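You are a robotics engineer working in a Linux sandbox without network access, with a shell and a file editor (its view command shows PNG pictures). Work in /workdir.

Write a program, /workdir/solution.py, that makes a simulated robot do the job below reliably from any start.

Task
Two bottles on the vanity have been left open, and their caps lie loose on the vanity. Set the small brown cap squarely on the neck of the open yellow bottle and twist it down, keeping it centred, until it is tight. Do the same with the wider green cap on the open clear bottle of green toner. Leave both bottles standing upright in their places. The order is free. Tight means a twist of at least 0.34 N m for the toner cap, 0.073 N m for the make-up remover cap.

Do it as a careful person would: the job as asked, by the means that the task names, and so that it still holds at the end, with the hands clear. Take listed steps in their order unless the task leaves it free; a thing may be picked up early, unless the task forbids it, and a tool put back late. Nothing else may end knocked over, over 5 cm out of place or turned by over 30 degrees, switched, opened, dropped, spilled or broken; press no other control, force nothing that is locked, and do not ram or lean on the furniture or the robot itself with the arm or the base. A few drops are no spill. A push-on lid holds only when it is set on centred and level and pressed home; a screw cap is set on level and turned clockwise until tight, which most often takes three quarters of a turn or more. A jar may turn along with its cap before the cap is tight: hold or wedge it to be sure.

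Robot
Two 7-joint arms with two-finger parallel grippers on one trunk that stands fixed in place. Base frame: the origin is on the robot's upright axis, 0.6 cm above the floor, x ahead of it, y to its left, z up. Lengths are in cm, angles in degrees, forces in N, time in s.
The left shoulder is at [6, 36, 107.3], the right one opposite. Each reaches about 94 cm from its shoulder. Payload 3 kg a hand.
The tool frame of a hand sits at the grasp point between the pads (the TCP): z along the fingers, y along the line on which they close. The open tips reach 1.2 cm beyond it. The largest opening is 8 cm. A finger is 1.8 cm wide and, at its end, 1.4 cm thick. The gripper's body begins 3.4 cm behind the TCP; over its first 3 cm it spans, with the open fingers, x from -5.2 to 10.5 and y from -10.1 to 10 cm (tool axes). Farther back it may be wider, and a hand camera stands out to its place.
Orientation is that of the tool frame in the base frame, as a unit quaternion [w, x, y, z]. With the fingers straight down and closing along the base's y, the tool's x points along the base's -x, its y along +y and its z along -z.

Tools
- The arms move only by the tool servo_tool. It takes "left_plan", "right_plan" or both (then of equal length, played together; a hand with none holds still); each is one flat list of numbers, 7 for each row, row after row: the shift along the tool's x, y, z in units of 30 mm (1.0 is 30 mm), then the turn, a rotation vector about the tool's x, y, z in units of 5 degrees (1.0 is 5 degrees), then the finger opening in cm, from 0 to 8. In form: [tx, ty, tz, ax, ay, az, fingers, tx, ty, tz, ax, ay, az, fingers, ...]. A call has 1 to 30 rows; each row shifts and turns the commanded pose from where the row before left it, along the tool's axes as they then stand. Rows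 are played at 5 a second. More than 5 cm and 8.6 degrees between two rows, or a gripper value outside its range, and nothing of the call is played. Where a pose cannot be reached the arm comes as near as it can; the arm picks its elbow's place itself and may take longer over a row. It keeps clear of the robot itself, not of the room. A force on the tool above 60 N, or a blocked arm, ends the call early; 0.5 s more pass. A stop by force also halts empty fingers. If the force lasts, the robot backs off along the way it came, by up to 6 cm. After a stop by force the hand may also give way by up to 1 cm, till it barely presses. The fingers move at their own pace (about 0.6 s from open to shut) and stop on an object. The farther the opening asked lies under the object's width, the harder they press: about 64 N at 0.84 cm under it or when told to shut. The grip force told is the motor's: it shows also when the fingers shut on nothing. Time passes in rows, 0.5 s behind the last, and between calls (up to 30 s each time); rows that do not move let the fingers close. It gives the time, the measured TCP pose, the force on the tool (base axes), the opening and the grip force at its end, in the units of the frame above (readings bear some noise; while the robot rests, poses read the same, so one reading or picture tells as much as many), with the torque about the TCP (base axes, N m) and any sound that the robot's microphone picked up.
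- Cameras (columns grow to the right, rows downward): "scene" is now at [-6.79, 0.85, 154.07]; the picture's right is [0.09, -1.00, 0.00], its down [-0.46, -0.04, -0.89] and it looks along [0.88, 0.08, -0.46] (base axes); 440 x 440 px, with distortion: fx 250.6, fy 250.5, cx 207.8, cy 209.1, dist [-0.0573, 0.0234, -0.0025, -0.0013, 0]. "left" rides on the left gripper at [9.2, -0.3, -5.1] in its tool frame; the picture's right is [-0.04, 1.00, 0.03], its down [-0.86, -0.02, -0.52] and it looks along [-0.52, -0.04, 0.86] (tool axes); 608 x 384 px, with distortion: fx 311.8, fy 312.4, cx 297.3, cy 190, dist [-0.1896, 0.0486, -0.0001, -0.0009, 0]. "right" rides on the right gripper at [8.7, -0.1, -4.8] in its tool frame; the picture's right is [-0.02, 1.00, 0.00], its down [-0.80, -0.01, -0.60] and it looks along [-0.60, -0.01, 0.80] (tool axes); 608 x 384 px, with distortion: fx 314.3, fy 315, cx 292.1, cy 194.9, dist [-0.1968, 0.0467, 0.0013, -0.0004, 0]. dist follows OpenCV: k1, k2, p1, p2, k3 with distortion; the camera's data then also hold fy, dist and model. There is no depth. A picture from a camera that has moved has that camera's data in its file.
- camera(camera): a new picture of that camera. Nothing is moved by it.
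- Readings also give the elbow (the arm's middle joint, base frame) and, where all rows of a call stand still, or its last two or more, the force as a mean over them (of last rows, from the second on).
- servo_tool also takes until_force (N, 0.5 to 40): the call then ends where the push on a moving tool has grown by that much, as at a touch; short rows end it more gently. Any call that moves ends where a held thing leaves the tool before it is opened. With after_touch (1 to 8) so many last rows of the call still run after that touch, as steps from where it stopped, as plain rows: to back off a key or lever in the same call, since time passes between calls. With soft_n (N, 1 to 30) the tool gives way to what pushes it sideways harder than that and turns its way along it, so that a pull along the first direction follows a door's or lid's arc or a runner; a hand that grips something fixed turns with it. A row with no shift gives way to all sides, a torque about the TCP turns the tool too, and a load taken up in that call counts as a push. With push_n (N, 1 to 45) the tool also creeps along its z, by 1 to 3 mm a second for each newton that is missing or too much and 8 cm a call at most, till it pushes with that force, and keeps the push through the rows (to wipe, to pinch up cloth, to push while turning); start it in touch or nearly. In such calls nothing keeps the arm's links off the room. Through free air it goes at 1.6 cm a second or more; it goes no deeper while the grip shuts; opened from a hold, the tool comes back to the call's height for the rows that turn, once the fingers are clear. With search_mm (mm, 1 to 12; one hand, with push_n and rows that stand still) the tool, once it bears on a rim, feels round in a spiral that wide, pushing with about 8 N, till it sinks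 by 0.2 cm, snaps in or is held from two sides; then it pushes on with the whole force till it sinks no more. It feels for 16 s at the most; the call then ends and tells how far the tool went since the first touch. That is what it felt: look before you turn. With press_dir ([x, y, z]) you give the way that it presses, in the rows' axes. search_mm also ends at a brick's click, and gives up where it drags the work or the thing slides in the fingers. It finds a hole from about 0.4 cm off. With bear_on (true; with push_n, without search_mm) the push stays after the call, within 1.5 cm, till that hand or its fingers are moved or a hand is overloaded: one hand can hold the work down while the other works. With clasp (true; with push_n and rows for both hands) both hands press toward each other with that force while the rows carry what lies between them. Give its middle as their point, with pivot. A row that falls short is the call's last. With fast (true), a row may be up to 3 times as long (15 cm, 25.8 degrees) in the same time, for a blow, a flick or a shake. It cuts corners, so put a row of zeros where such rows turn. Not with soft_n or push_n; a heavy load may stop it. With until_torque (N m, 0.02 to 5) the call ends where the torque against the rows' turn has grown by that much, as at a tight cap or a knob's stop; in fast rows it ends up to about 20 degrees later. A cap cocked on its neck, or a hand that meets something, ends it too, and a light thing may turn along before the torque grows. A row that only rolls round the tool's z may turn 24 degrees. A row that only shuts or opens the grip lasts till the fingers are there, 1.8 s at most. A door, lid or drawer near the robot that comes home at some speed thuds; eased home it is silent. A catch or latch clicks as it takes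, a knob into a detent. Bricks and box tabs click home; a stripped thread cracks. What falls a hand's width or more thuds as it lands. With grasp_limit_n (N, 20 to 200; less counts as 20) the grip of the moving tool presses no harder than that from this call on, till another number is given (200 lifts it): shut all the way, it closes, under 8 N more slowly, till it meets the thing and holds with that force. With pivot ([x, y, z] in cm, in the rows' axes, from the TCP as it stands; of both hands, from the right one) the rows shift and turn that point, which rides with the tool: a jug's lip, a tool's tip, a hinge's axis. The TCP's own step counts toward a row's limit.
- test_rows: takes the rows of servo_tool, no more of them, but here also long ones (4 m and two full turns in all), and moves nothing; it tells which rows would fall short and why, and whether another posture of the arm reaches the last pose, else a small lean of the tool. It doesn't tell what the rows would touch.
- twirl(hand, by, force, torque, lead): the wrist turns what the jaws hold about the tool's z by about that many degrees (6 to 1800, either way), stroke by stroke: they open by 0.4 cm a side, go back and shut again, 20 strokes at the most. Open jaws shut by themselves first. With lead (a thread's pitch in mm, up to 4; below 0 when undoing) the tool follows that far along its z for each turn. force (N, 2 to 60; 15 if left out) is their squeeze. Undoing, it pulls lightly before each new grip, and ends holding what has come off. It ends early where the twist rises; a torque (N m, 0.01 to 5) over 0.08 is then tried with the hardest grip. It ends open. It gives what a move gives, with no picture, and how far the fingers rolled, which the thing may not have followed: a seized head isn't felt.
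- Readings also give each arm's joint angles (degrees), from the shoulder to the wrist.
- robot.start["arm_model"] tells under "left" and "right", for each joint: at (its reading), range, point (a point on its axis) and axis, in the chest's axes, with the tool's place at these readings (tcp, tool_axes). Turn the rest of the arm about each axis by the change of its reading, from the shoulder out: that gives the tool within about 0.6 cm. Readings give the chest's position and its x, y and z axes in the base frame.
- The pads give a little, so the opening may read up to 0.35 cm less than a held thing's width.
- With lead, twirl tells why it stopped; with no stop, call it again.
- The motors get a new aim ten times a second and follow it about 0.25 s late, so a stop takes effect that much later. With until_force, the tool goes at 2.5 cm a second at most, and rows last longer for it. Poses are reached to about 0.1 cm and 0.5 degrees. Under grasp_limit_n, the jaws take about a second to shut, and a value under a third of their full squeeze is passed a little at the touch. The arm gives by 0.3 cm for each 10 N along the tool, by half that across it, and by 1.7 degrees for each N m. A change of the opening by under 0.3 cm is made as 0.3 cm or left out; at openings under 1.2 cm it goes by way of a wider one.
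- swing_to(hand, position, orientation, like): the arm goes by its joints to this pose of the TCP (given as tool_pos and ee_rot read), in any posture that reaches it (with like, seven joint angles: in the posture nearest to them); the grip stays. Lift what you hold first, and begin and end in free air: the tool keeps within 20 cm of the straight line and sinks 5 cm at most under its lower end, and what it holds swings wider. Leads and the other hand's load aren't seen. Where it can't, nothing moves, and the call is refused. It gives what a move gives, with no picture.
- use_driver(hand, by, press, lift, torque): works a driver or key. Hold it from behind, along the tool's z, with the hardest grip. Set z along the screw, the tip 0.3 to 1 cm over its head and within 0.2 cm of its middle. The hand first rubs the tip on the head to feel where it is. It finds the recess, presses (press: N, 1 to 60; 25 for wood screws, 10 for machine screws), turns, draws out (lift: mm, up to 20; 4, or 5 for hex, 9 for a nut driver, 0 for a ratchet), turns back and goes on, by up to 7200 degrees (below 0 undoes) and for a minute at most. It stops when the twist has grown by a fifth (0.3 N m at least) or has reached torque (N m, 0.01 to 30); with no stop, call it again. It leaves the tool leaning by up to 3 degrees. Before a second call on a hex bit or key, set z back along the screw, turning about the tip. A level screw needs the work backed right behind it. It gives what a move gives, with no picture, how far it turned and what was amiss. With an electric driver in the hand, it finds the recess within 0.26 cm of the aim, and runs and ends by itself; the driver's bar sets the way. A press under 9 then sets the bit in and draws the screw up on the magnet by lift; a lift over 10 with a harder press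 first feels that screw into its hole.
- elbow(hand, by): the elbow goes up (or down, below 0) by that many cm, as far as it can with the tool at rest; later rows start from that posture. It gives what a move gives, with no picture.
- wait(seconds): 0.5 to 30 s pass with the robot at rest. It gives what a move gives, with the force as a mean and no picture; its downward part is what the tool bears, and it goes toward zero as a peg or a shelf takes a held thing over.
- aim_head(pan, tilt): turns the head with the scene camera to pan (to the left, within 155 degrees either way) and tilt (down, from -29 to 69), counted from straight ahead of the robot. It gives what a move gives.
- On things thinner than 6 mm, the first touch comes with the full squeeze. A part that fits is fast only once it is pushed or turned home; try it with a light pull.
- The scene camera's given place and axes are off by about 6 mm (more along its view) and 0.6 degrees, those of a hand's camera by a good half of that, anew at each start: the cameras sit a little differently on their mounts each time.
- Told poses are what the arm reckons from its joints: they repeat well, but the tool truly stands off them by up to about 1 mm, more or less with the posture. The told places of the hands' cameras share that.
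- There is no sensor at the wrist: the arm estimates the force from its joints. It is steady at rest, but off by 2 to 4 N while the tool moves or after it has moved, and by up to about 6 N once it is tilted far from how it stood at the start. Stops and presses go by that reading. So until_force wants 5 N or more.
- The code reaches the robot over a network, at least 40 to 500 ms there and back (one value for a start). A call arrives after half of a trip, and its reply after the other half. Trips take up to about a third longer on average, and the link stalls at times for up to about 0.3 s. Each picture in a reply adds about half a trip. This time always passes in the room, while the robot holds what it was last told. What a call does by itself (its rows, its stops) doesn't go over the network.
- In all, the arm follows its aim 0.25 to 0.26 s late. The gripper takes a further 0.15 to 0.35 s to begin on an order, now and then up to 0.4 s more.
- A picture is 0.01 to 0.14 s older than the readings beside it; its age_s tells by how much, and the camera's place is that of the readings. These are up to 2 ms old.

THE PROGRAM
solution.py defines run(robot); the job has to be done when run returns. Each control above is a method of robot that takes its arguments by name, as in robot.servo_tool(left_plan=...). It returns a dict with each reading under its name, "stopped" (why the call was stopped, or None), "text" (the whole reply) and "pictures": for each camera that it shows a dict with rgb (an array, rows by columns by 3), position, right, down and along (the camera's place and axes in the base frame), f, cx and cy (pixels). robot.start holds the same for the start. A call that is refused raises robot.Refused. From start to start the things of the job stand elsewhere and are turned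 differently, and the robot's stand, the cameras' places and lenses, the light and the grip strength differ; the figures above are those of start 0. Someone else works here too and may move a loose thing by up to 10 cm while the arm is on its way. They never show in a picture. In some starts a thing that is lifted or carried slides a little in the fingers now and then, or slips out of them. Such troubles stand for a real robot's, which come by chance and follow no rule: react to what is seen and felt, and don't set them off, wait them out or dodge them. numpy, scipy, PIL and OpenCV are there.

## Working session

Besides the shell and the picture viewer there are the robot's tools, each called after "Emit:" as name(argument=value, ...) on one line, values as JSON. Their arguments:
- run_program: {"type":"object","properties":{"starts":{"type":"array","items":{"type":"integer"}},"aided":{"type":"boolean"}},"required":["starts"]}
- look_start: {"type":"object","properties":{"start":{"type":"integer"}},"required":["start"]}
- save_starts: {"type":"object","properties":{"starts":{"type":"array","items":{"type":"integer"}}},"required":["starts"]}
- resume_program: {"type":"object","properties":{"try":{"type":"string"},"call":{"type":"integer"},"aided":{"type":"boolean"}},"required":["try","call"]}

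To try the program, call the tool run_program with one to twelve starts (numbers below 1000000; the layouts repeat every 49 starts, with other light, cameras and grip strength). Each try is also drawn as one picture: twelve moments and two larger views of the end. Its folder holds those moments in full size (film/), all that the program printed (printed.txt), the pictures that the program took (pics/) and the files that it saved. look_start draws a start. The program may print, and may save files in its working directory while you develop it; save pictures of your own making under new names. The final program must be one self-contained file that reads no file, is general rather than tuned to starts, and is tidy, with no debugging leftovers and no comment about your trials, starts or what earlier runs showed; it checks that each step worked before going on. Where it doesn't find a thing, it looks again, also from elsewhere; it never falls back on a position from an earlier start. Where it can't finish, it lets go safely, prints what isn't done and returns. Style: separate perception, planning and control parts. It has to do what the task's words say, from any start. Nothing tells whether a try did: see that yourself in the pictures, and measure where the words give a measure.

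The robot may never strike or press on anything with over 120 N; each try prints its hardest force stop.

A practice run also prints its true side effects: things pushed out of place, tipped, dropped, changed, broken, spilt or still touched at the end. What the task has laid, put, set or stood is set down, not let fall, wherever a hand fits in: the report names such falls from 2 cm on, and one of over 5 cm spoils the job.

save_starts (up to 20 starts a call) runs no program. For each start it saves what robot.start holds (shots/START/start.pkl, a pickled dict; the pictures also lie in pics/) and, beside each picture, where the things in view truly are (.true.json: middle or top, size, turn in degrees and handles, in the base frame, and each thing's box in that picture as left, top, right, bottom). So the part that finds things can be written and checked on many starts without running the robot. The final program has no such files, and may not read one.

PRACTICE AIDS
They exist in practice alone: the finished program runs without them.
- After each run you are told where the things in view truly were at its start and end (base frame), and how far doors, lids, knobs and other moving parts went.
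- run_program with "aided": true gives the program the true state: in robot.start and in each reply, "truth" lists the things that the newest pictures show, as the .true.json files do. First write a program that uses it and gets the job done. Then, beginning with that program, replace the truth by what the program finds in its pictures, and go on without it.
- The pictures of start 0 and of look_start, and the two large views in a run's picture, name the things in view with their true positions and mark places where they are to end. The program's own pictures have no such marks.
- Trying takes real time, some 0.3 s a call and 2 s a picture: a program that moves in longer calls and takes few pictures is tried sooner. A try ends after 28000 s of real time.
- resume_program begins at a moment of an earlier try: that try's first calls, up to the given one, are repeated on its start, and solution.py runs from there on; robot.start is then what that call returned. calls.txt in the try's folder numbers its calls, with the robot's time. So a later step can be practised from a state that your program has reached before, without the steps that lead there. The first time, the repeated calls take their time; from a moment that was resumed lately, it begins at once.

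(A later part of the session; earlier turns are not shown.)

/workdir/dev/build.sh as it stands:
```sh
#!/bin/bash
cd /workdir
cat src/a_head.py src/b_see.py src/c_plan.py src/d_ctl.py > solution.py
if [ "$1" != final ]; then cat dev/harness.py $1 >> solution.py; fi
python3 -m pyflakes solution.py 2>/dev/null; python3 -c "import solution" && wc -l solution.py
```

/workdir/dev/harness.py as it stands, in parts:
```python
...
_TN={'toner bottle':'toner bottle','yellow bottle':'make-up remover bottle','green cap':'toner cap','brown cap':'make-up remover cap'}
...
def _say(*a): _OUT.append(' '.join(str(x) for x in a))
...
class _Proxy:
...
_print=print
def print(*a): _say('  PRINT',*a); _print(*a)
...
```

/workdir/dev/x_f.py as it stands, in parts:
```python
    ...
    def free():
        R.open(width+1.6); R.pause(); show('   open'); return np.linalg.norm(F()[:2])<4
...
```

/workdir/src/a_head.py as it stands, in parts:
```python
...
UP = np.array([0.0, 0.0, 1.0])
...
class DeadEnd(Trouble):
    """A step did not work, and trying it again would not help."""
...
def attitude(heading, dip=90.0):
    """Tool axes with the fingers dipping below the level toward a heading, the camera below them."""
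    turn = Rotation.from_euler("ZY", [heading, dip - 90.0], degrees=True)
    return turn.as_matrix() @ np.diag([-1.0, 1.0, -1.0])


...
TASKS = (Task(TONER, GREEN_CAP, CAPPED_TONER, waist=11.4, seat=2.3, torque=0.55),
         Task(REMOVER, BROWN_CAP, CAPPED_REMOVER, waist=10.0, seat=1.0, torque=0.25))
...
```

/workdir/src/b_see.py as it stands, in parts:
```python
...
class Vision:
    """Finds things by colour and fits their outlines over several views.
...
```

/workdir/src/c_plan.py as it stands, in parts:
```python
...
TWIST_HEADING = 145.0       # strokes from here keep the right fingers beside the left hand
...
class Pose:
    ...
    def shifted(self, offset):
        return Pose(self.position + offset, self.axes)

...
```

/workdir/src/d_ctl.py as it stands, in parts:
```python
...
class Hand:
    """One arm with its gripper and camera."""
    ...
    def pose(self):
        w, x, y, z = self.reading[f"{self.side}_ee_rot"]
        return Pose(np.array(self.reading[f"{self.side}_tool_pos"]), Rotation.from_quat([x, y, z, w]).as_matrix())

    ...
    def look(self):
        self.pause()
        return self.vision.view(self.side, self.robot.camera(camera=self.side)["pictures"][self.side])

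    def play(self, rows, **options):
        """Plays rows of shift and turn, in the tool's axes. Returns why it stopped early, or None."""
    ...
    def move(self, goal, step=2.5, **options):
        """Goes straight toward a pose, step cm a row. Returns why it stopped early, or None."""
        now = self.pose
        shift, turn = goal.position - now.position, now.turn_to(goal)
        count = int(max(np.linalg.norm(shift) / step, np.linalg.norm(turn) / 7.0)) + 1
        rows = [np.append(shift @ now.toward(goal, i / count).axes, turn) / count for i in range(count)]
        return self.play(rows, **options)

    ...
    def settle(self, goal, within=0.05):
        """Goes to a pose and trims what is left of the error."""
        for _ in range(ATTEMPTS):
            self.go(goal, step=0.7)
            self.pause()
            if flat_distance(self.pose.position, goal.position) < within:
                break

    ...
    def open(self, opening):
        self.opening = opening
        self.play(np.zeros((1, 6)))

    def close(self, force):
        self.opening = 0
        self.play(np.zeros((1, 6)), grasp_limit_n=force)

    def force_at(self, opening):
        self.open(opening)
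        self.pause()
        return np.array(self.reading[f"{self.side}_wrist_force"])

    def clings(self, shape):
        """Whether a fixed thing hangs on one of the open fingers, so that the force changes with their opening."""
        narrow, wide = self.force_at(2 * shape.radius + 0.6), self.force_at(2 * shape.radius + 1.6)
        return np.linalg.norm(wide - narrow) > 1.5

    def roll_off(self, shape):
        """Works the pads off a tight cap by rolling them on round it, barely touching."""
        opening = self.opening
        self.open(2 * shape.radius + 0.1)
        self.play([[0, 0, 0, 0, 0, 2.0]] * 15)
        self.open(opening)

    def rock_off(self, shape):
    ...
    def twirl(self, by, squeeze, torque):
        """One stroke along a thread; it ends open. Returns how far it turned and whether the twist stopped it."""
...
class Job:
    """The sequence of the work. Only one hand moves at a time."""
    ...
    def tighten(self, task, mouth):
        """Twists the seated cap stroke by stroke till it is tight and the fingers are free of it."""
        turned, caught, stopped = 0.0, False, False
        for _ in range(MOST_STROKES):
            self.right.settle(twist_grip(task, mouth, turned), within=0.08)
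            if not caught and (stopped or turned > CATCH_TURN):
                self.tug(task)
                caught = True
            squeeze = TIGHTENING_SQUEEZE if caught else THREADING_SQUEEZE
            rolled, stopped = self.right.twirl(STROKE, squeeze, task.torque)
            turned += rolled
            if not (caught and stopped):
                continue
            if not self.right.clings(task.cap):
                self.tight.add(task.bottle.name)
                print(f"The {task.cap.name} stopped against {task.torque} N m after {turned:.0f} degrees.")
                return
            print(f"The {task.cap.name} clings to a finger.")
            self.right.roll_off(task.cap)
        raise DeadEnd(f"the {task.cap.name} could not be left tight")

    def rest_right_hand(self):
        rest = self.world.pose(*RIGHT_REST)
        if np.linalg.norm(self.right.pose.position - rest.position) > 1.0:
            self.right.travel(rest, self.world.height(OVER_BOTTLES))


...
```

Emit:
resume_program(try="055_start14707", call=234, aided=true)

```text
start 14707: the program ran to its end; ended at 466 s after 20 calls; force stops 0; side effects: toner was pushed out of place; eye remover was pushed out of place; eye remover is still touched; picture: runs/056_start14707/film.png
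truly, at the start (base frame, cm): make-up remover bottle middle [79.7, 7.3, 94.5], turned -5.0 degrees; toner bottle middle [71.8, 11.2, 95.3], turned -53.0 degrees; mascara middle [90.4, -11.7, 119.7], turned -92.0 degrees; lipstick cap middle [89.9, -9.6, 118.9], turned -122.0 degrees; lipstick middle [89.9, -9.5, 117.2], turned -122.0 degrees; lipstick cap middle [90.5, -7.5, 118.9], turned -122.0 degrees; lipstick middle [90.5, -7.5, 117.2], turned -122.0 degrees; make-up remover cap middle [60.6, -9.9, 88.1], turned -92.0 degrees; lipstick cap middle [90.2, -5.4, 118.9], turned -122.0 degrees; lipstick middle [90.2, -5.4, 117.2], turned -122.0 degrees; lash serum bottle middle [93.9, -9.9, 119.7], turned -122.0 degrees; lash serum cap middle [93.9, -9.9, 126.0], turned -122.0 degrees; lip gloss middle [92.7, -10.9, 110.0], turned -2.0 degrees; emery board middle [88.9, 5.1, 116.2], turned 89.0 degrees; mascara middle [92.8, -8.8, 109.9], turned -2.0 degrees; false lashes box middle [90.2, -7.4, 105.5], turned -92.0 degrees
truly, at the end (base frame, cm): make-up remover bottle middle [55.8, 11.9, 94.4], turned -20.0 degrees; toner bottle middle [55.1, -21.1, 95.1], turned -53.0 degrees; make-up remover cap middle [55.8, 11.8, 101.9], turned 111.0 degrees; tweezers middle [65.7, 3.2, 87.4], turned -158.0 degrees; tweezers arm middle [65.8, 2.7, 87.4], turned to -0.0 degrees (shut 0.0, open 5.0); tweezers middle [64.6, -0.3, 87.4], turned -156.0 degrees; tweezers arm middle [64.8, -0.7, 87.4], turned to -0.0 degrees (shut 0.0, open 5.0); eye pencil middle [67.0, -5.2, 87.4], turned -10.0 degrees; lip brush middle [77.0, 1.6, 87.3], turned 2.0 degrees; eye pencil middle [76.5, -0.1, 87.3], turned -178.0 degrees; lip pencil middle [75.9, -1.4, 87.3], turned -180.0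 degrees; eyeshadow brush middle [77.4, -3.1, 87.4], turned -4.0 degrees; powder brush middle [73.7, -8.5, 88.4], turned 4.0 degrees; woven vinyl mat middle [80.7, -1.0, 86.8], turned -92.0 degrees; toner cap middle [55.1, -21.1, 102.3], turned 57.0 degrees; tail comb middle [72.4, -13.0, 87.1], turned 177.0 degrees
truly, parts that move: tweezers arm turns from 0 (shut) to 5 (open) degrees: -0 at the start, -0 to -0 on the way, -0 at the end; tweezers arm turns from 0 (shut) to 5 (open) degrees: -0 at the start, -0 to -0 on the way, -0 at the end; blush compact lid turns from 0 (shut) to 125 (open) degrees: -0 at the start, -0 to -0 on the way, -0 at the end; blush compact lid turns from 0 (shut) to 125 (open) degrees: -0 at the start, -0 to -0 on the way, -0 at the end; organiser wide upper drawer slides from 0 (shut) to 104 (open) mm: 0.7 at the start, 0.7 to 0.7 on the way, 0.7 at the end; blush compact lid turns from 0 (shut) to 125 (open) degrees: -0 at the start, -0 to -0 on the way, -0 at the end; powder compact lid turns from 0 (shut) to 125 (open) degrees: -0 at the start, -0 to -0 on the way, -0 at the end; tweezers arm turns from 0 (shut) to 5 (open) degrees: -0 at the start, -0 to -0 on the way, -0 at the end
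start [ 55.95  11.88 102.23] [8.5 6.6 0.2] [-0.18  0.17 -0.02] 3.71 [(-20.0, 94.4), (110.0, 101.9)] 
narrow [ 55.86  11.86 102.24] [5.6 3.8 0.3] [-0.19  0.18 -0.06] 3.06 [(-20.0, 94.4), (110.0, 101.9)] 
wide [ 56.02  11.94 102.24] [6.9 6.8 0.9] [-0.17 -0.13 -0.02] 3.94 [(-20.0, 94.4), (110.0, 101.9)] 
roll [ 55.73  11.82 102.29] [-1.3  1.6 -0.2] [-0.23 -0.21 -0.07] 2.58 [(-20.0, 94.4), (109.0, 101.9)] 
roll [ 55.79  11.82 102.25] [-1.1  1.3  0.9] [-0.18 -0.32  0.07] 2.58 [(-20.0, 94.4), (109.0, 101.9)] 
roll [ 55.8   11.8  102.22] [ 0.2 -0.9 -0.4] [ 0.24  0.01 -0.17] 2.58 [(-20.0, 94.4), (109.0, 101.9)] 
open [ 55.81  11.8  102.21] [ 0.1 -0.9 -0.6] [ 0.23  0.01 -0.17] 4.08 [(-20.0, 94.4), (109.0, 101.9)] 
back [ 55.96  11.89 102.21] [0.6 2.  0.7] [-0.14  0.01  0.02] 4.08 [(-20.0, 94.4), (109.0, 101.9)] 
(2.0, True)
narrow [ 55.88  11.77 102.22] [ 0.4  1.  -0.8] [ 0.   -0.02 -0.18] 3.23 [(-20.0, 94.4), (111.0, 101.9)] 
wide [ 55.89  11.77 102.22] [ 0.4  1.  -0.8] [ 0.   -0.01 -0.18] 4.15 [(-20.0, 94.4), (111.0, 101.9)]
```

```bash
cd /workdir && python3 - <<'E'
p='src/d_ctl.py'; s=open(p).read()
old=s[s.index('    def clings('):s.index('    def roll_off(')]
new='''    def lifts_off(self, shape):
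        """Lifts the open fingers off a fixed thing, unless the force shows that it clings to one of them."""
        narrow, wide = self.force_at(2 * shape.radius + 0.6), self.force_at(2 * shape.radius + 1.6)
        if np.linalg.norm(wide - narrow) > 1.5:
            return False
        return not self.move(self.pose.shifted(2.5 * UP), step=0.15, until_force=8)

'''
s=s.replace(old,new)
s=s.replace('''        opening = self.opening
        self.open(2 * shape.radius + 0.1)
        self.play([[0, 0, 0, 0, 0, 2.0]] * 15)
        self.open(opening)
''','''        self.open(2 * shape.radius + 0.1)
        self.play([[0, 0, 0, 0, 0, 2.0]] * 15)
''')
old=s[s.index('            if not (caught and stopped):'):s.index('        raise DeadEnd(f"the {task.cap.name} could not be left tight")')]
new='''            if caught and stopped and self.leaves_cap(task.cap):
                self.tight.add(task.bottle.name)
                print(f"The {task.cap.name} stopped against {task.torque} N m after {turned:.0f} degrees.")
                return
'''
s=s.replace(old,new)
s=s.replace('''    def rest_right_hand(self):''','''    def leaves_cap(self, shape):
        """Takes the right hand off a tight cap. Returns whether the fingers have come free."""
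        if self.right.lifts_off(shape):
            return True
        print(f"The {shape.name} clings to a finger.")
        self.right.roll_off(shape)
        return self.right.lifts_off(shape)

    def rest_right_hand(self):''')
open(p,'w').write(s)
E
cat > dev/x_l.py <<'E'

def run(robot):
    P=_Proxy(robot)
    J=Job.__new__(Job); J.vision=Vision(); R=J.right=Hand(P,'right',J.vision); R.opening=R.gap
    task=TASKS[0] if R.gap>4.3 else TASKS[1]
    grip=Pose(R.pose.position,attitude(TWIST_HEADING))
    for i in range(5):
        if J.leaves_cap(task.cap): _say('FREE'); break
        R.settle(grip,within=.08); R.twirl(60,40,task.torque)
    R.look()
    _print('\n'.join(l[:150] for l in _OUT))
E
dev/build.sh dev/x_l.py; grep -n twirl runs/033_start3178/calls.txt | head -8; head -c 600 runs/043_start3178/printed.txt
```

```text
1383 solution.py
125:125 192.0 s twirl
128:128 203.0 s twirl
131:131 214.0 s twirl
137:137 228.7 s twirl
140:140 246.7 s twirl
311:311 530.4 s twirl
314:314 541.4 s twirl
317:317 552.2 s twirl
at first True [array([ 4.4,  4.5, -1.2]), array([ 6.4,  8. , -1.7])]
then False [array([-0.6,  1.4, -1.1]), array([-0.6,  1.3, -1.1])]
cycles 120 free dF max 0.2 time [23.35 26.8  34.3 ]
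```

Emit:
resume_program(try="055_start14707", call=234, aided=true)

```text
start 14707: the program ran to its end; ended at 454 s after 13 calls; force stops 0; side effects: toner was pushed out of place; eye remover was pushed out of place; eye remover is still touched; picture: runs/057_start14707/film.png
truly, at the start (base frame, cm): make-up remover bottle middle [79.7, 7.3, 94.5], turned -5.0 degrees; toner bottle middle [71.8, 11.2, 95.3], turned -53.0 degrees; mascara middle [90.4, -11.7, 119.7], turned -92.0 degrees; lipstick cap middle [89.9, -9.6, 118.9], turned -122.0 degrees; lipstick middle [89.9, -9.5, 117.2], turned -122.0 degrees; lipstick cap middle [90.5, -7.5, 118.9], turned -122.0 degrees; lipstick middle [90.5, -7.5, 117.2], turned -122.0 degrees; make-up remover cap middle [60.6, -9.9, 88.1], turned -92.0 degrees; lipstick cap middle [90.2, -5.4, 118.9], turned -122.0 degrees; lipstick middle [90.2, -5.4, 117.2], turned -122.0 degrees; lash serum bottle middle [93.9, -9.9, 119.7], turned -122.0 degrees; lash serum cap middle [93.9, -9.9, 126.0], turned -122.0 degrees; lip gloss middle [92.7, -10.9, 110.0], turned -2.0 degrees; emery board middle [88.9, 5.1, 116.2], turned 89.0 degrees; mascara middle [92.8, -8.8, 109.9], turned -2.0 degrees; false lashes box middle [90.2, -7.4, 105.5], turned -92.0 degrees
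truly, at the end (base frame, cm): make-up remover bottle middle [55.8, 11.9, 94.4], turned -20.0 degrees; toner bottle middle [55.1, -21.1, 95.1], turned -53.0 degrees; make-up remover cap middle [55.8, 11.8, 101.9], turned 109.0 degrees; tweezers middle [65.7, 3.2, 87.4], turned -158.0 degrees; tweezers arm middle [65.8, 2.7, 87.4], turned to -0.0 degrees (shut 0.0, open 5.0); eye pencil middle [67.0, -5.2, 87.4], turned -10.0 degrees; lip brush middle [77.0, 1.6, 87.3], turned 2.0 degrees; eye pencil middle [76.5, -0.1, 87.3], turned -178.0 degrees; lip pencil middle [75.9, -1.4, 87.3], turned -180.0 degrees; eyeshadow brush middle [77.4, -3.1, 87.4], turned -4.0 degrees; powder brush middle [73.7, -8.5, 88.4], turned 4.0 degrees; woven vinyl mat middle [80.7, -1.0, 86.8], turned -92.0 degrees; toner cap middle [55.1, -21.1, 102.3], turned 57.0 degrees; tail comb middle [72.4, -13.0, 87.1], turned 177.0 degrees; lip pencil middle [88.1, 0.4, 93.7], turned -91.0 degrees; emery board middle [88.9, 5.1, 116.2], turned 89.0 degrees
truly, parts that move: tweezers arm turns from 0 (shut) to 5 (open) degrees: -0 at the start, -0 to -0 on the way, -0 at the end; tweezers arm turns from 0 (shut) to 5 (open) degrees: -0 at the start, -0 to -0 on the way, -0 at the end; tweezers arm turns from 0 (shut) to 5 (open) degrees: -0 at the start, -0 to -0 on the way, -0 at the end
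The brown cap clings to a finger.
1 435.7 leaves_cap R [ 55.86  11.86 102.24] F [5.4 3.8 0.4] g 3.06   
3 438.2 leaves_cap R [ 56.02  11.95 102.24] F [7.1 7.1 0.8] g 3.94   
  PRINT The brown cap clings to a finger.
5 440.6 leaves_cap R [ 55.85  11.83 102.25] F [ 0.  -1.2  0.6] g 2.58   
6 444.2 leaves_cap R [ 55.78  11.86 102.22] F [1.6 1.8 1.1] g 2.58   
7 445.3 leaves_cap R [ 55.79  11.85 102.22] F [1.5 1.7 1.3] g 3.06   
9 447.4 leaves_cap R [ 55.79  11.85 102.22] F [1.6 1.7 1.2] g 4.08   
11 452.4 leaves_cap R [ 55.77  11.8  104.75] F [1.1 0.8 0.1] g 4.08 {'until_force': 8}  
FREE
     TRUE make-up remover bottle [55.8, 11.9, 94.4] -20.0 1
     TRUE toner bottle [55.1, -21.1, 95.1] -53.0 0
     TRUE make-up remover cap [55.8, 11.8, 101.9] 109.0 1
     TRUE toner cap [55.1, -21.1, 102.3] 57.0 0
```

```bash
cd /workdir && cat > dev/x_m.py <<'E'

def run(robot):
    J=Job.__new__(Job); J.vision=Vision(); R=J.right=Hand(robot,'right',J.vision); R.opening=R.gap
    task=TASKS[0] if R.gap>4.3 else TASKS[1]
    grip=R.pose
    _print('free',J.leaves_cap(task.cap))
    def sweep(tag):
        out=[]
        for i in range(14):
            R.play([[0,0,0,0,0,-.4]]*2); out.append((R.reading['right_wrist_torque'][2],[t['yaw'] for t in R.reading.get('truth') or [] if t['name']==_TN[task.cap.name]]))
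        _print(tag,' '.join('%.2f'%a for a,b in out)); _print('   yaw',[b[0] for a,b in out if b])
    R.settle(grip); sweep('open  ')
    R.settle(grip); R.close(64); sweep('closed')
E
dev/build.sh dev/x_m.py
```

```text
1385 solution.py
```

Emit:
resume_program(try="055_start14707", call=234, aided=true)

```text
start 14707: the program ran to its end; ended at 485 s after 44 calls; force stops 0; side effects: toner was pushed out of place; eye remover was pushed out of place; eye remover is still touched; eye remover/cap is still touched; picture: runs/058_start14707/film.png
truly, at the start (base frame, cm): make-up remover bottle middle [79.7, 7.3, 94.5], turned -5.0 degrees; toner bottle middle [71.8, 11.2, 95.3], turned -53.0 degrees; mascara middle [90.4, -11.7, 119.7], turned -92.0 degrees; lipstick cap middle [89.9, -9.6, 118.9], turned -122.0 degrees; lipstick middle [89.9, -9.5, 117.2], turned -122.0 degrees; lipstick cap middle [90.5, -7.5, 118.9], turned -122.0 degrees; lipstick middle [90.5, -7.5, 117.2], turned -122.0 degrees; make-up remover cap middle [60.6, -9.9, 88.1], turned -92.0 degrees; lipstick cap middle [90.2, -5.4, 118.9], turned -122.0 degrees; lipstick middle [90.2, -5.4, 117.2], turned -122.0 degrees; lash serum bottle middle [93.9, -9.9, 119.7], turned -122.0 degrees; lash serum cap middle [93.9, -9.9, 126.0], turned -122.0 degrees; lip gloss middle [92.7, -10.9, 110.0], turned -2.0 degrees; emery board middle [88.9, 5.1, 116.2], turned 89.0 degrees; mascara middle [92.8, -8.8, 109.9], turned -2.0 degrees; false lashes box middle [90.2, -7.4, 105.5], turned -92.0 degrees
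truly, at the end (base frame, cm): make-up remover bottle middle [55.8, 11.9, 94.4], turned -20.0 degrees; toner bottle middle [55.1, -21.1, 95.1], turned -53.0 degrees; make-up remover cap middle [55.9, 11.8, 101.9], turned 121.0 degrees; tweezers middle [65.7, 3.2, 87.4], turned -158.0 degrees; tweezers arm middle [65.8, 2.7, 87.4], turned to -0.0 degrees (shut 0.0, open 5.0); tweezers middle [64.6, -0.3, 87.4], turned -156.0 degrees; tweezers arm middle [64.8, -0.7, 87.4], turned to -0.0 degrees (shut 0.0, open 5.0); eye pencil middle [67.0, -5.2, 87.4], turned -10.0 degrees; lip brush middle [77.0, 1.6, 87.3], turned 2.0 degrees; eye pencil middle [76.5, -0.1, 87.3], turned -178.0 degrees; lip pencil middle [75.9, -1.4, 87.3], turned -180.0 degrees; eyeshadow brush middle [77.4, -3.1, 87.4], turned -4.0 degrees; powder brush middle [73.7, -8.5, 88.4], turned 4.0 degrees; woven vinyl mat middle [80.7, -1.0, 86.8], turned -92.0 degrees; toner cap middle [55.1, -21.1, 102.3], turned 57.0 degrees; tail comb middle [72.4, -13.0, 87.1], turned 177.0 degrees
truly, parts that move: tweezers arm turns from 0 (shut) to 5 (open) degrees: -0 at the start, -0 to -0 on the way, -0 at the end; tweezers arm turns from 0 (shut) to 5 (open) degrees: -0 at the start, -0 to -0 on the way, -0 at the end
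The brown cap clings to a finger.
free True
open   -0.08 0.00 -0.02 -0.04 0.01 0.04 -0.02 -0.09 -0.03 0.01 -0.04 -0.09 -0.12 -0.13
   yaw [109.0, 109.0, 109.0, 109.0, 109.0, 109.0, 109.0, 109.0, 109.0, 109.0, 109.0, 109.0, 109.0, 109.0]
closed -0.17 -0.24 -0.19 -0.17 -0.21 -0.17 -0.10 -0.13 -0.16 -0.23 -0.10 -0.06 -0.06 -0.15
   yaw [110.0, 111.0, 112.0, 112.0, 113.0, 114.0, 115.0, 116.0, 116.0, 117.0, 118.0, 119.0, 120.0, 121.0]
```

Emit:
resume_program(try="033_start3178", call=140, aided=true)

```text
start 3178: the program ran to its end; ended at 306 s after 48 calls; force stops 0; side effects: toner is still touched; toner/cap is still touched; picture: runs/059_start3178/film.png
truly, at the start (base frame, cm): make-up remover bottle middle [81.7, 12.9, 94.0], turned 22.0 degrees; toner bottle middle [70.7, 12.0, 94.8], turned -87.0 degrees; make-up remover cap middle [67.6, -8.2, 87.6], turned -87.0 degrees; toner cap middle [60.6, 1.8, 87.7], turned -89.0 degrees; eye pencil middle [73.6, -2.9, 86.8], turned -5.0 degrees; mascara middle [97.6, -7.4, 119.7], turned -87.0 degrees; lipstick cap middle [96.9, -5.4, 118.9], turned -117.0 degrees; lipstick middle [96.9, -5.4, 117.2], turned -117.0 degrees; tweezers arm middle [71.0, 1.3, 86.8], turned to -0.0 degrees (shut 0.0, open 5.0); tweezers middle [70.8, 1.7, 86.8], turned -151.0 degrees; lipstick cap middle [97.3, -3.3, 118.9], turned -117.0 degrees; lipstick middle [97.3, -3.3, 117.2], turned -117.0 degrees
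truly, at the end (base frame, cm): make-up remover bottle middle [81.7, 12.9, 94.0], turned 22.0 degrees; toner bottle middle [61.3, 11.0, 94.8], turned -88.0 degrees; toner cap middle [61.3, 11.0, 102.0], turned 58.0 degrees; tweezers middle [71.6, 5.1, 86.8], turned -153.0 degrees; tweezers arm middle [71.8, 4.7, 86.8], turned to -0.0 degrees (shut 0.0, open 5.0); tweezers middle [70.8, 1.7, 86.8], turned -151.0 degrees; tweezers arm middle [71.0, 1.3, 86.8], turned to -0.0 degrees (shut 0.0, open 5.0); eye pencil middle [73.6, -2.9, 86.8], turned -5.0 degrees; make-up remover cap middle [67.6, -8.2, 87.6], turned -87.0 degrees; lip brush middle [83.1, 4.5, 86.7], turned 7.0 degrees; eye pencil middle [82.7, 2.8, 86.8], turned -173.0 degrees; lip pencil middle [82.3, 1.5, 86.8], turned -175.0 degrees; eyeshadow brush middle [83.8, 0.0, 86.8], turned 1.0 degrees; powder brush middle [80.6, -5.5, 87.9], turned 9.0 degrees; woven vinyl mat middle [87.0, 2.2, 86.3], turned -87.0 degrees; tail comb middle [79.6, -10.0, 86.6], turned -178.0 degrees
truly, parts that move: tweezers arm turns from 0 (shut) to 5 (open) degrees: -0 at the start, -0 to -0 on the way, -0 at the end; tweezers arm turns from 0 (shut) to 5 (open) degrees: -0 at the start, -0 to -0 on the way, -0 at the end; tweezers arm turns from 0 (shut) to 5 (open) degrees: -0 at the start, -0 to -0 on the way, -0 at the end; blush compact lid turns from 0 (shut) to 125 (open) degrees: -0 at the start, -0 to -0 on the way, -0 at the end; blush compact lid turns from 0 (shut) to 125 (open) degrees: -0 at the start, -0 to -0 on the way, -0 at the end
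The green cap clings to a finger.
free True
open   0.01 -0.02 -0.01 -0.03 -0.06 -0.06 -0.04 -0.04 -0.06 -0.09 -0.09 -0.11 -0.14 -0.14
   yaw [47.0, 47.0, 47.0, 47.0, 47.0, 47.0, 47.0, 47.0, 47.0, 47.0, 47.0, 47.0, 47.0, 47.0]
closed -0.29 -0.26 -0.24 -0.26 -0.29 -0.31 -0.25 -0.27 -0.25 -0.28 -0.26 -0.32 -0.23 -0.18
   yaw [48.0, 48.0, 49.0, 50.0, 51.0, 52.0, 52.0, 53.0, 54.0, 55.0, 56.0, 56.0, 57.0, 58.0]
```

```bash
cd /workdir && sed -i 's/0,0,0,0,0,-.4\]\]\*2/0,0,0,0,0,.5]]*(2 if i<8 else 8)/; s/range(14)/range(20)/' dev/x_m.py && python3 - <<'E'
p='/workdir/dev/x_m.py'; s=open(p).read()
s=s.replace("[t['yaw'] for t in R.reading.get('truth') or [] if t['name']==_TN[task.cap.name]]))","[[int(t['yaw']) for t in R.reading.get('truth') or [] if t['name'] in (_TN[task.cap.name],_TN[task.bottle.name])]]))\n            if 'crack' in R.reading['text']: _print('CRACK',i)")
open(p,'w').write(s)
E
dev/build.sh dev/x_m.py; grep -l -i "crack\|strip" runs/*/printed.txt | head
```

```text
1386 solution.py
```

Emit:
resume_program(try="033_start3178", call=140, aided=true)

```text
start 3178: the program ran to its end; ended at 346 s after 56 calls; force stops 0; side effects: toner is still touched; toner/cap is still touched; picture: runs/060_start3178/film.png
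truly, at the start (base frame, cm): make-up remover bottle middle [81.7, 12.9, 94.0], turned 22.0 degrees; toner bottle middle [70.7, 12.0, 94.8], turned -87.0 degrees; make-up remover cap middle [67.6, -8.2, 87.6], turned -87.0 degrees; toner cap middle [60.6, 1.8, 87.7], turned -89.0 degrees; eye pencil middle [73.6, -2.9, 86.8], turned -5.0 degrees; mascara middle [97.6, -7.4, 119.7], turned -87.0 degrees; lipstick cap middle [96.9, -5.4, 118.9], turned -117.0 degrees; lipstick middle [96.9, -5.4, 117.2], turned -117.0 degrees; tweezers arm middle [71.0, 1.3, 86.8], turned to -0.0 degrees (shut 0.0, open 5.0); tweezers middle [70.8, 1.7, 86.8], turned -151.0 degrees; lipstick cap middle [97.3, -3.3, 118.9], turned -117.0 degrees; lipstick middle [97.3, -3.3, 117.2], turned -117.0 degrees
truly, at the end (base frame, cm): make-up remover bottle middle [81.7, 12.9, 94.0], turned 22.0 degrees; toner bottle middle [61.1, 11.3, 94.7], turned -129.0 degrees; toner cap middle [61.1, 11.3, 102.0], turned 6.0 degrees; tweezers middle [71.6, 5.1, 86.8], turned -153.0 degrees; tweezers arm middle [71.8, 4.7, 86.8], turned to -0.0 degrees (shut 0.0, open 5.0); tweezers middle [70.8, 1.7, 86.8], turned -151.0 degrees; tweezers arm middle [71.0, 1.3, 86.8], turned to -0.0 degrees (shut 0.0, open 5.0); eye pencil middle [73.6, -2.9, 86.8], turned -5.0 degrees; make-up remover cap middle [67.6, -8.2, 87.6], turned -87.0 degrees; lip brush middle [83.1, 4.5, 86.7], turned 7.0 degrees; eye pencil middle [82.7, 2.8, 86.8], turned -173.0 degrees; lip pencil middle [82.3, 1.5, 86.8], turned -175.0 degrees; eyeshadow brush middle [83.8, 0.0, 86.8], turned 1.0 degrees; powder brush middle [80.6, -5.5, 87.9], turned 9.0 degrees; woven vinyl mat middle [87.0, 2.2, 86.3], turned -87.0 degrees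; tail comb middle [79.6, -10.0, 86.6], turned -178.0 degrees
truly, parts that move: tweezers arm turns from 0 (shut) to 5 (open) degrees: -0 at the start, -0 to -0 on the way, -0 at the end; tweezers arm turns from 0 (shut) to 5 (open) degrees: -0 at the start, -0 to -0 on the way, -0 at the end; tweezers arm turns from 0 (shut) to 5 (open) degrees: -0 at the start, -0 to -0 on the way, -0 at the end
The green cap clings to a finger.
free True
open   -0.06 -0.04 -0.03 -0.06 -0.07 -0.06 -0.06 -0.05 -0.16 -0.09 -0.01 0.00 -0.06 -0.09 -0.06 0.02 -0.08 -0.08 -0.05 -0.02
   yaw [[-88, 47], [-88, 47], [-88, 47], [-88, 47], [-88, 47], [-88, 47], [-88, 47], [-88, 47], [-88, 47], [-88, 47], [-88, 47], [-88, 47], [-88, 47], [-88, 47], [-88, 47], [-88, 47], [-88, 47], [-88, 47], [-88, 47], [-88, 47]]
closed 0.06 0.31 0.57 0.74 0.94 0.99 0.93 0.98 1.74 1.71 1.42 0.68 0.62 0.70 1.09 1.05 1.09 0.81 0.87 1.09
   yaw [[-88, 46], [-89, 46], [-89, 45], [-89, 45], [-90, 44], [-91, 43], [-92, 42], [-93, 41], [-95, 39], [-95, 39], [-94, 40], [-98, 36], [-102, 32], [-106, 29], [-109, 25], [-113, 21], [-117, 17], [-121, 13], [-125, 9], [-129, 6]]
```

```bash
cd /workdir && dev/build.sh final && cp solution.py dev/final_v6.py && md5sum solution.py && diff dev/final_v5.py solution.py
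```

```text
1305 solution.py
0dceee841deae2b754d280049dfa55a5  solution.py
896,897c896,897
<     def clings(self, shape):
<         """Whether a fixed thing hangs on one of the open fingers, so that the force changes with their opening."""
---
>     def lifts_off(self, shape):
>         """Lifts the open fingers off a fixed thing, unless the force shows that it clings to one of them."""
899c899,901
<         return np.linalg.norm(wide - narrow) > 1.5
---
>         if np.linalg.norm(wide - narrow) > 1.5:
>             return False
>         return not self.move(self.pose.shifted(2.5 * UP), step=0.15, until_force=8)
903d904
<         opening = self.opening
906d906
<         self.open(opening)
1284,1286c1284
<             if not (caught and stopped):
<                 continue
<             if not self.right.clings(task.cap):
---
>             if caught and stopped and self.leaves_cap(task.cap):
1290,1291d1287
<             print(f"The {task.cap.name} clings to a finger.")
<             self.right.roll_off(task.cap)
1292a1289,1296
> 
>     def leaves_cap(self, shape):
>         """Takes the right hand off a tight cap. Returns whether the fingers have come free."""
>         if self.right.lifts_off(shape):
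>             return True
>         print(f"The {shape.name} clings to a finger.")
>         self.right.roll_off(shape)
>         return self.right.lifts_off(shape)
```

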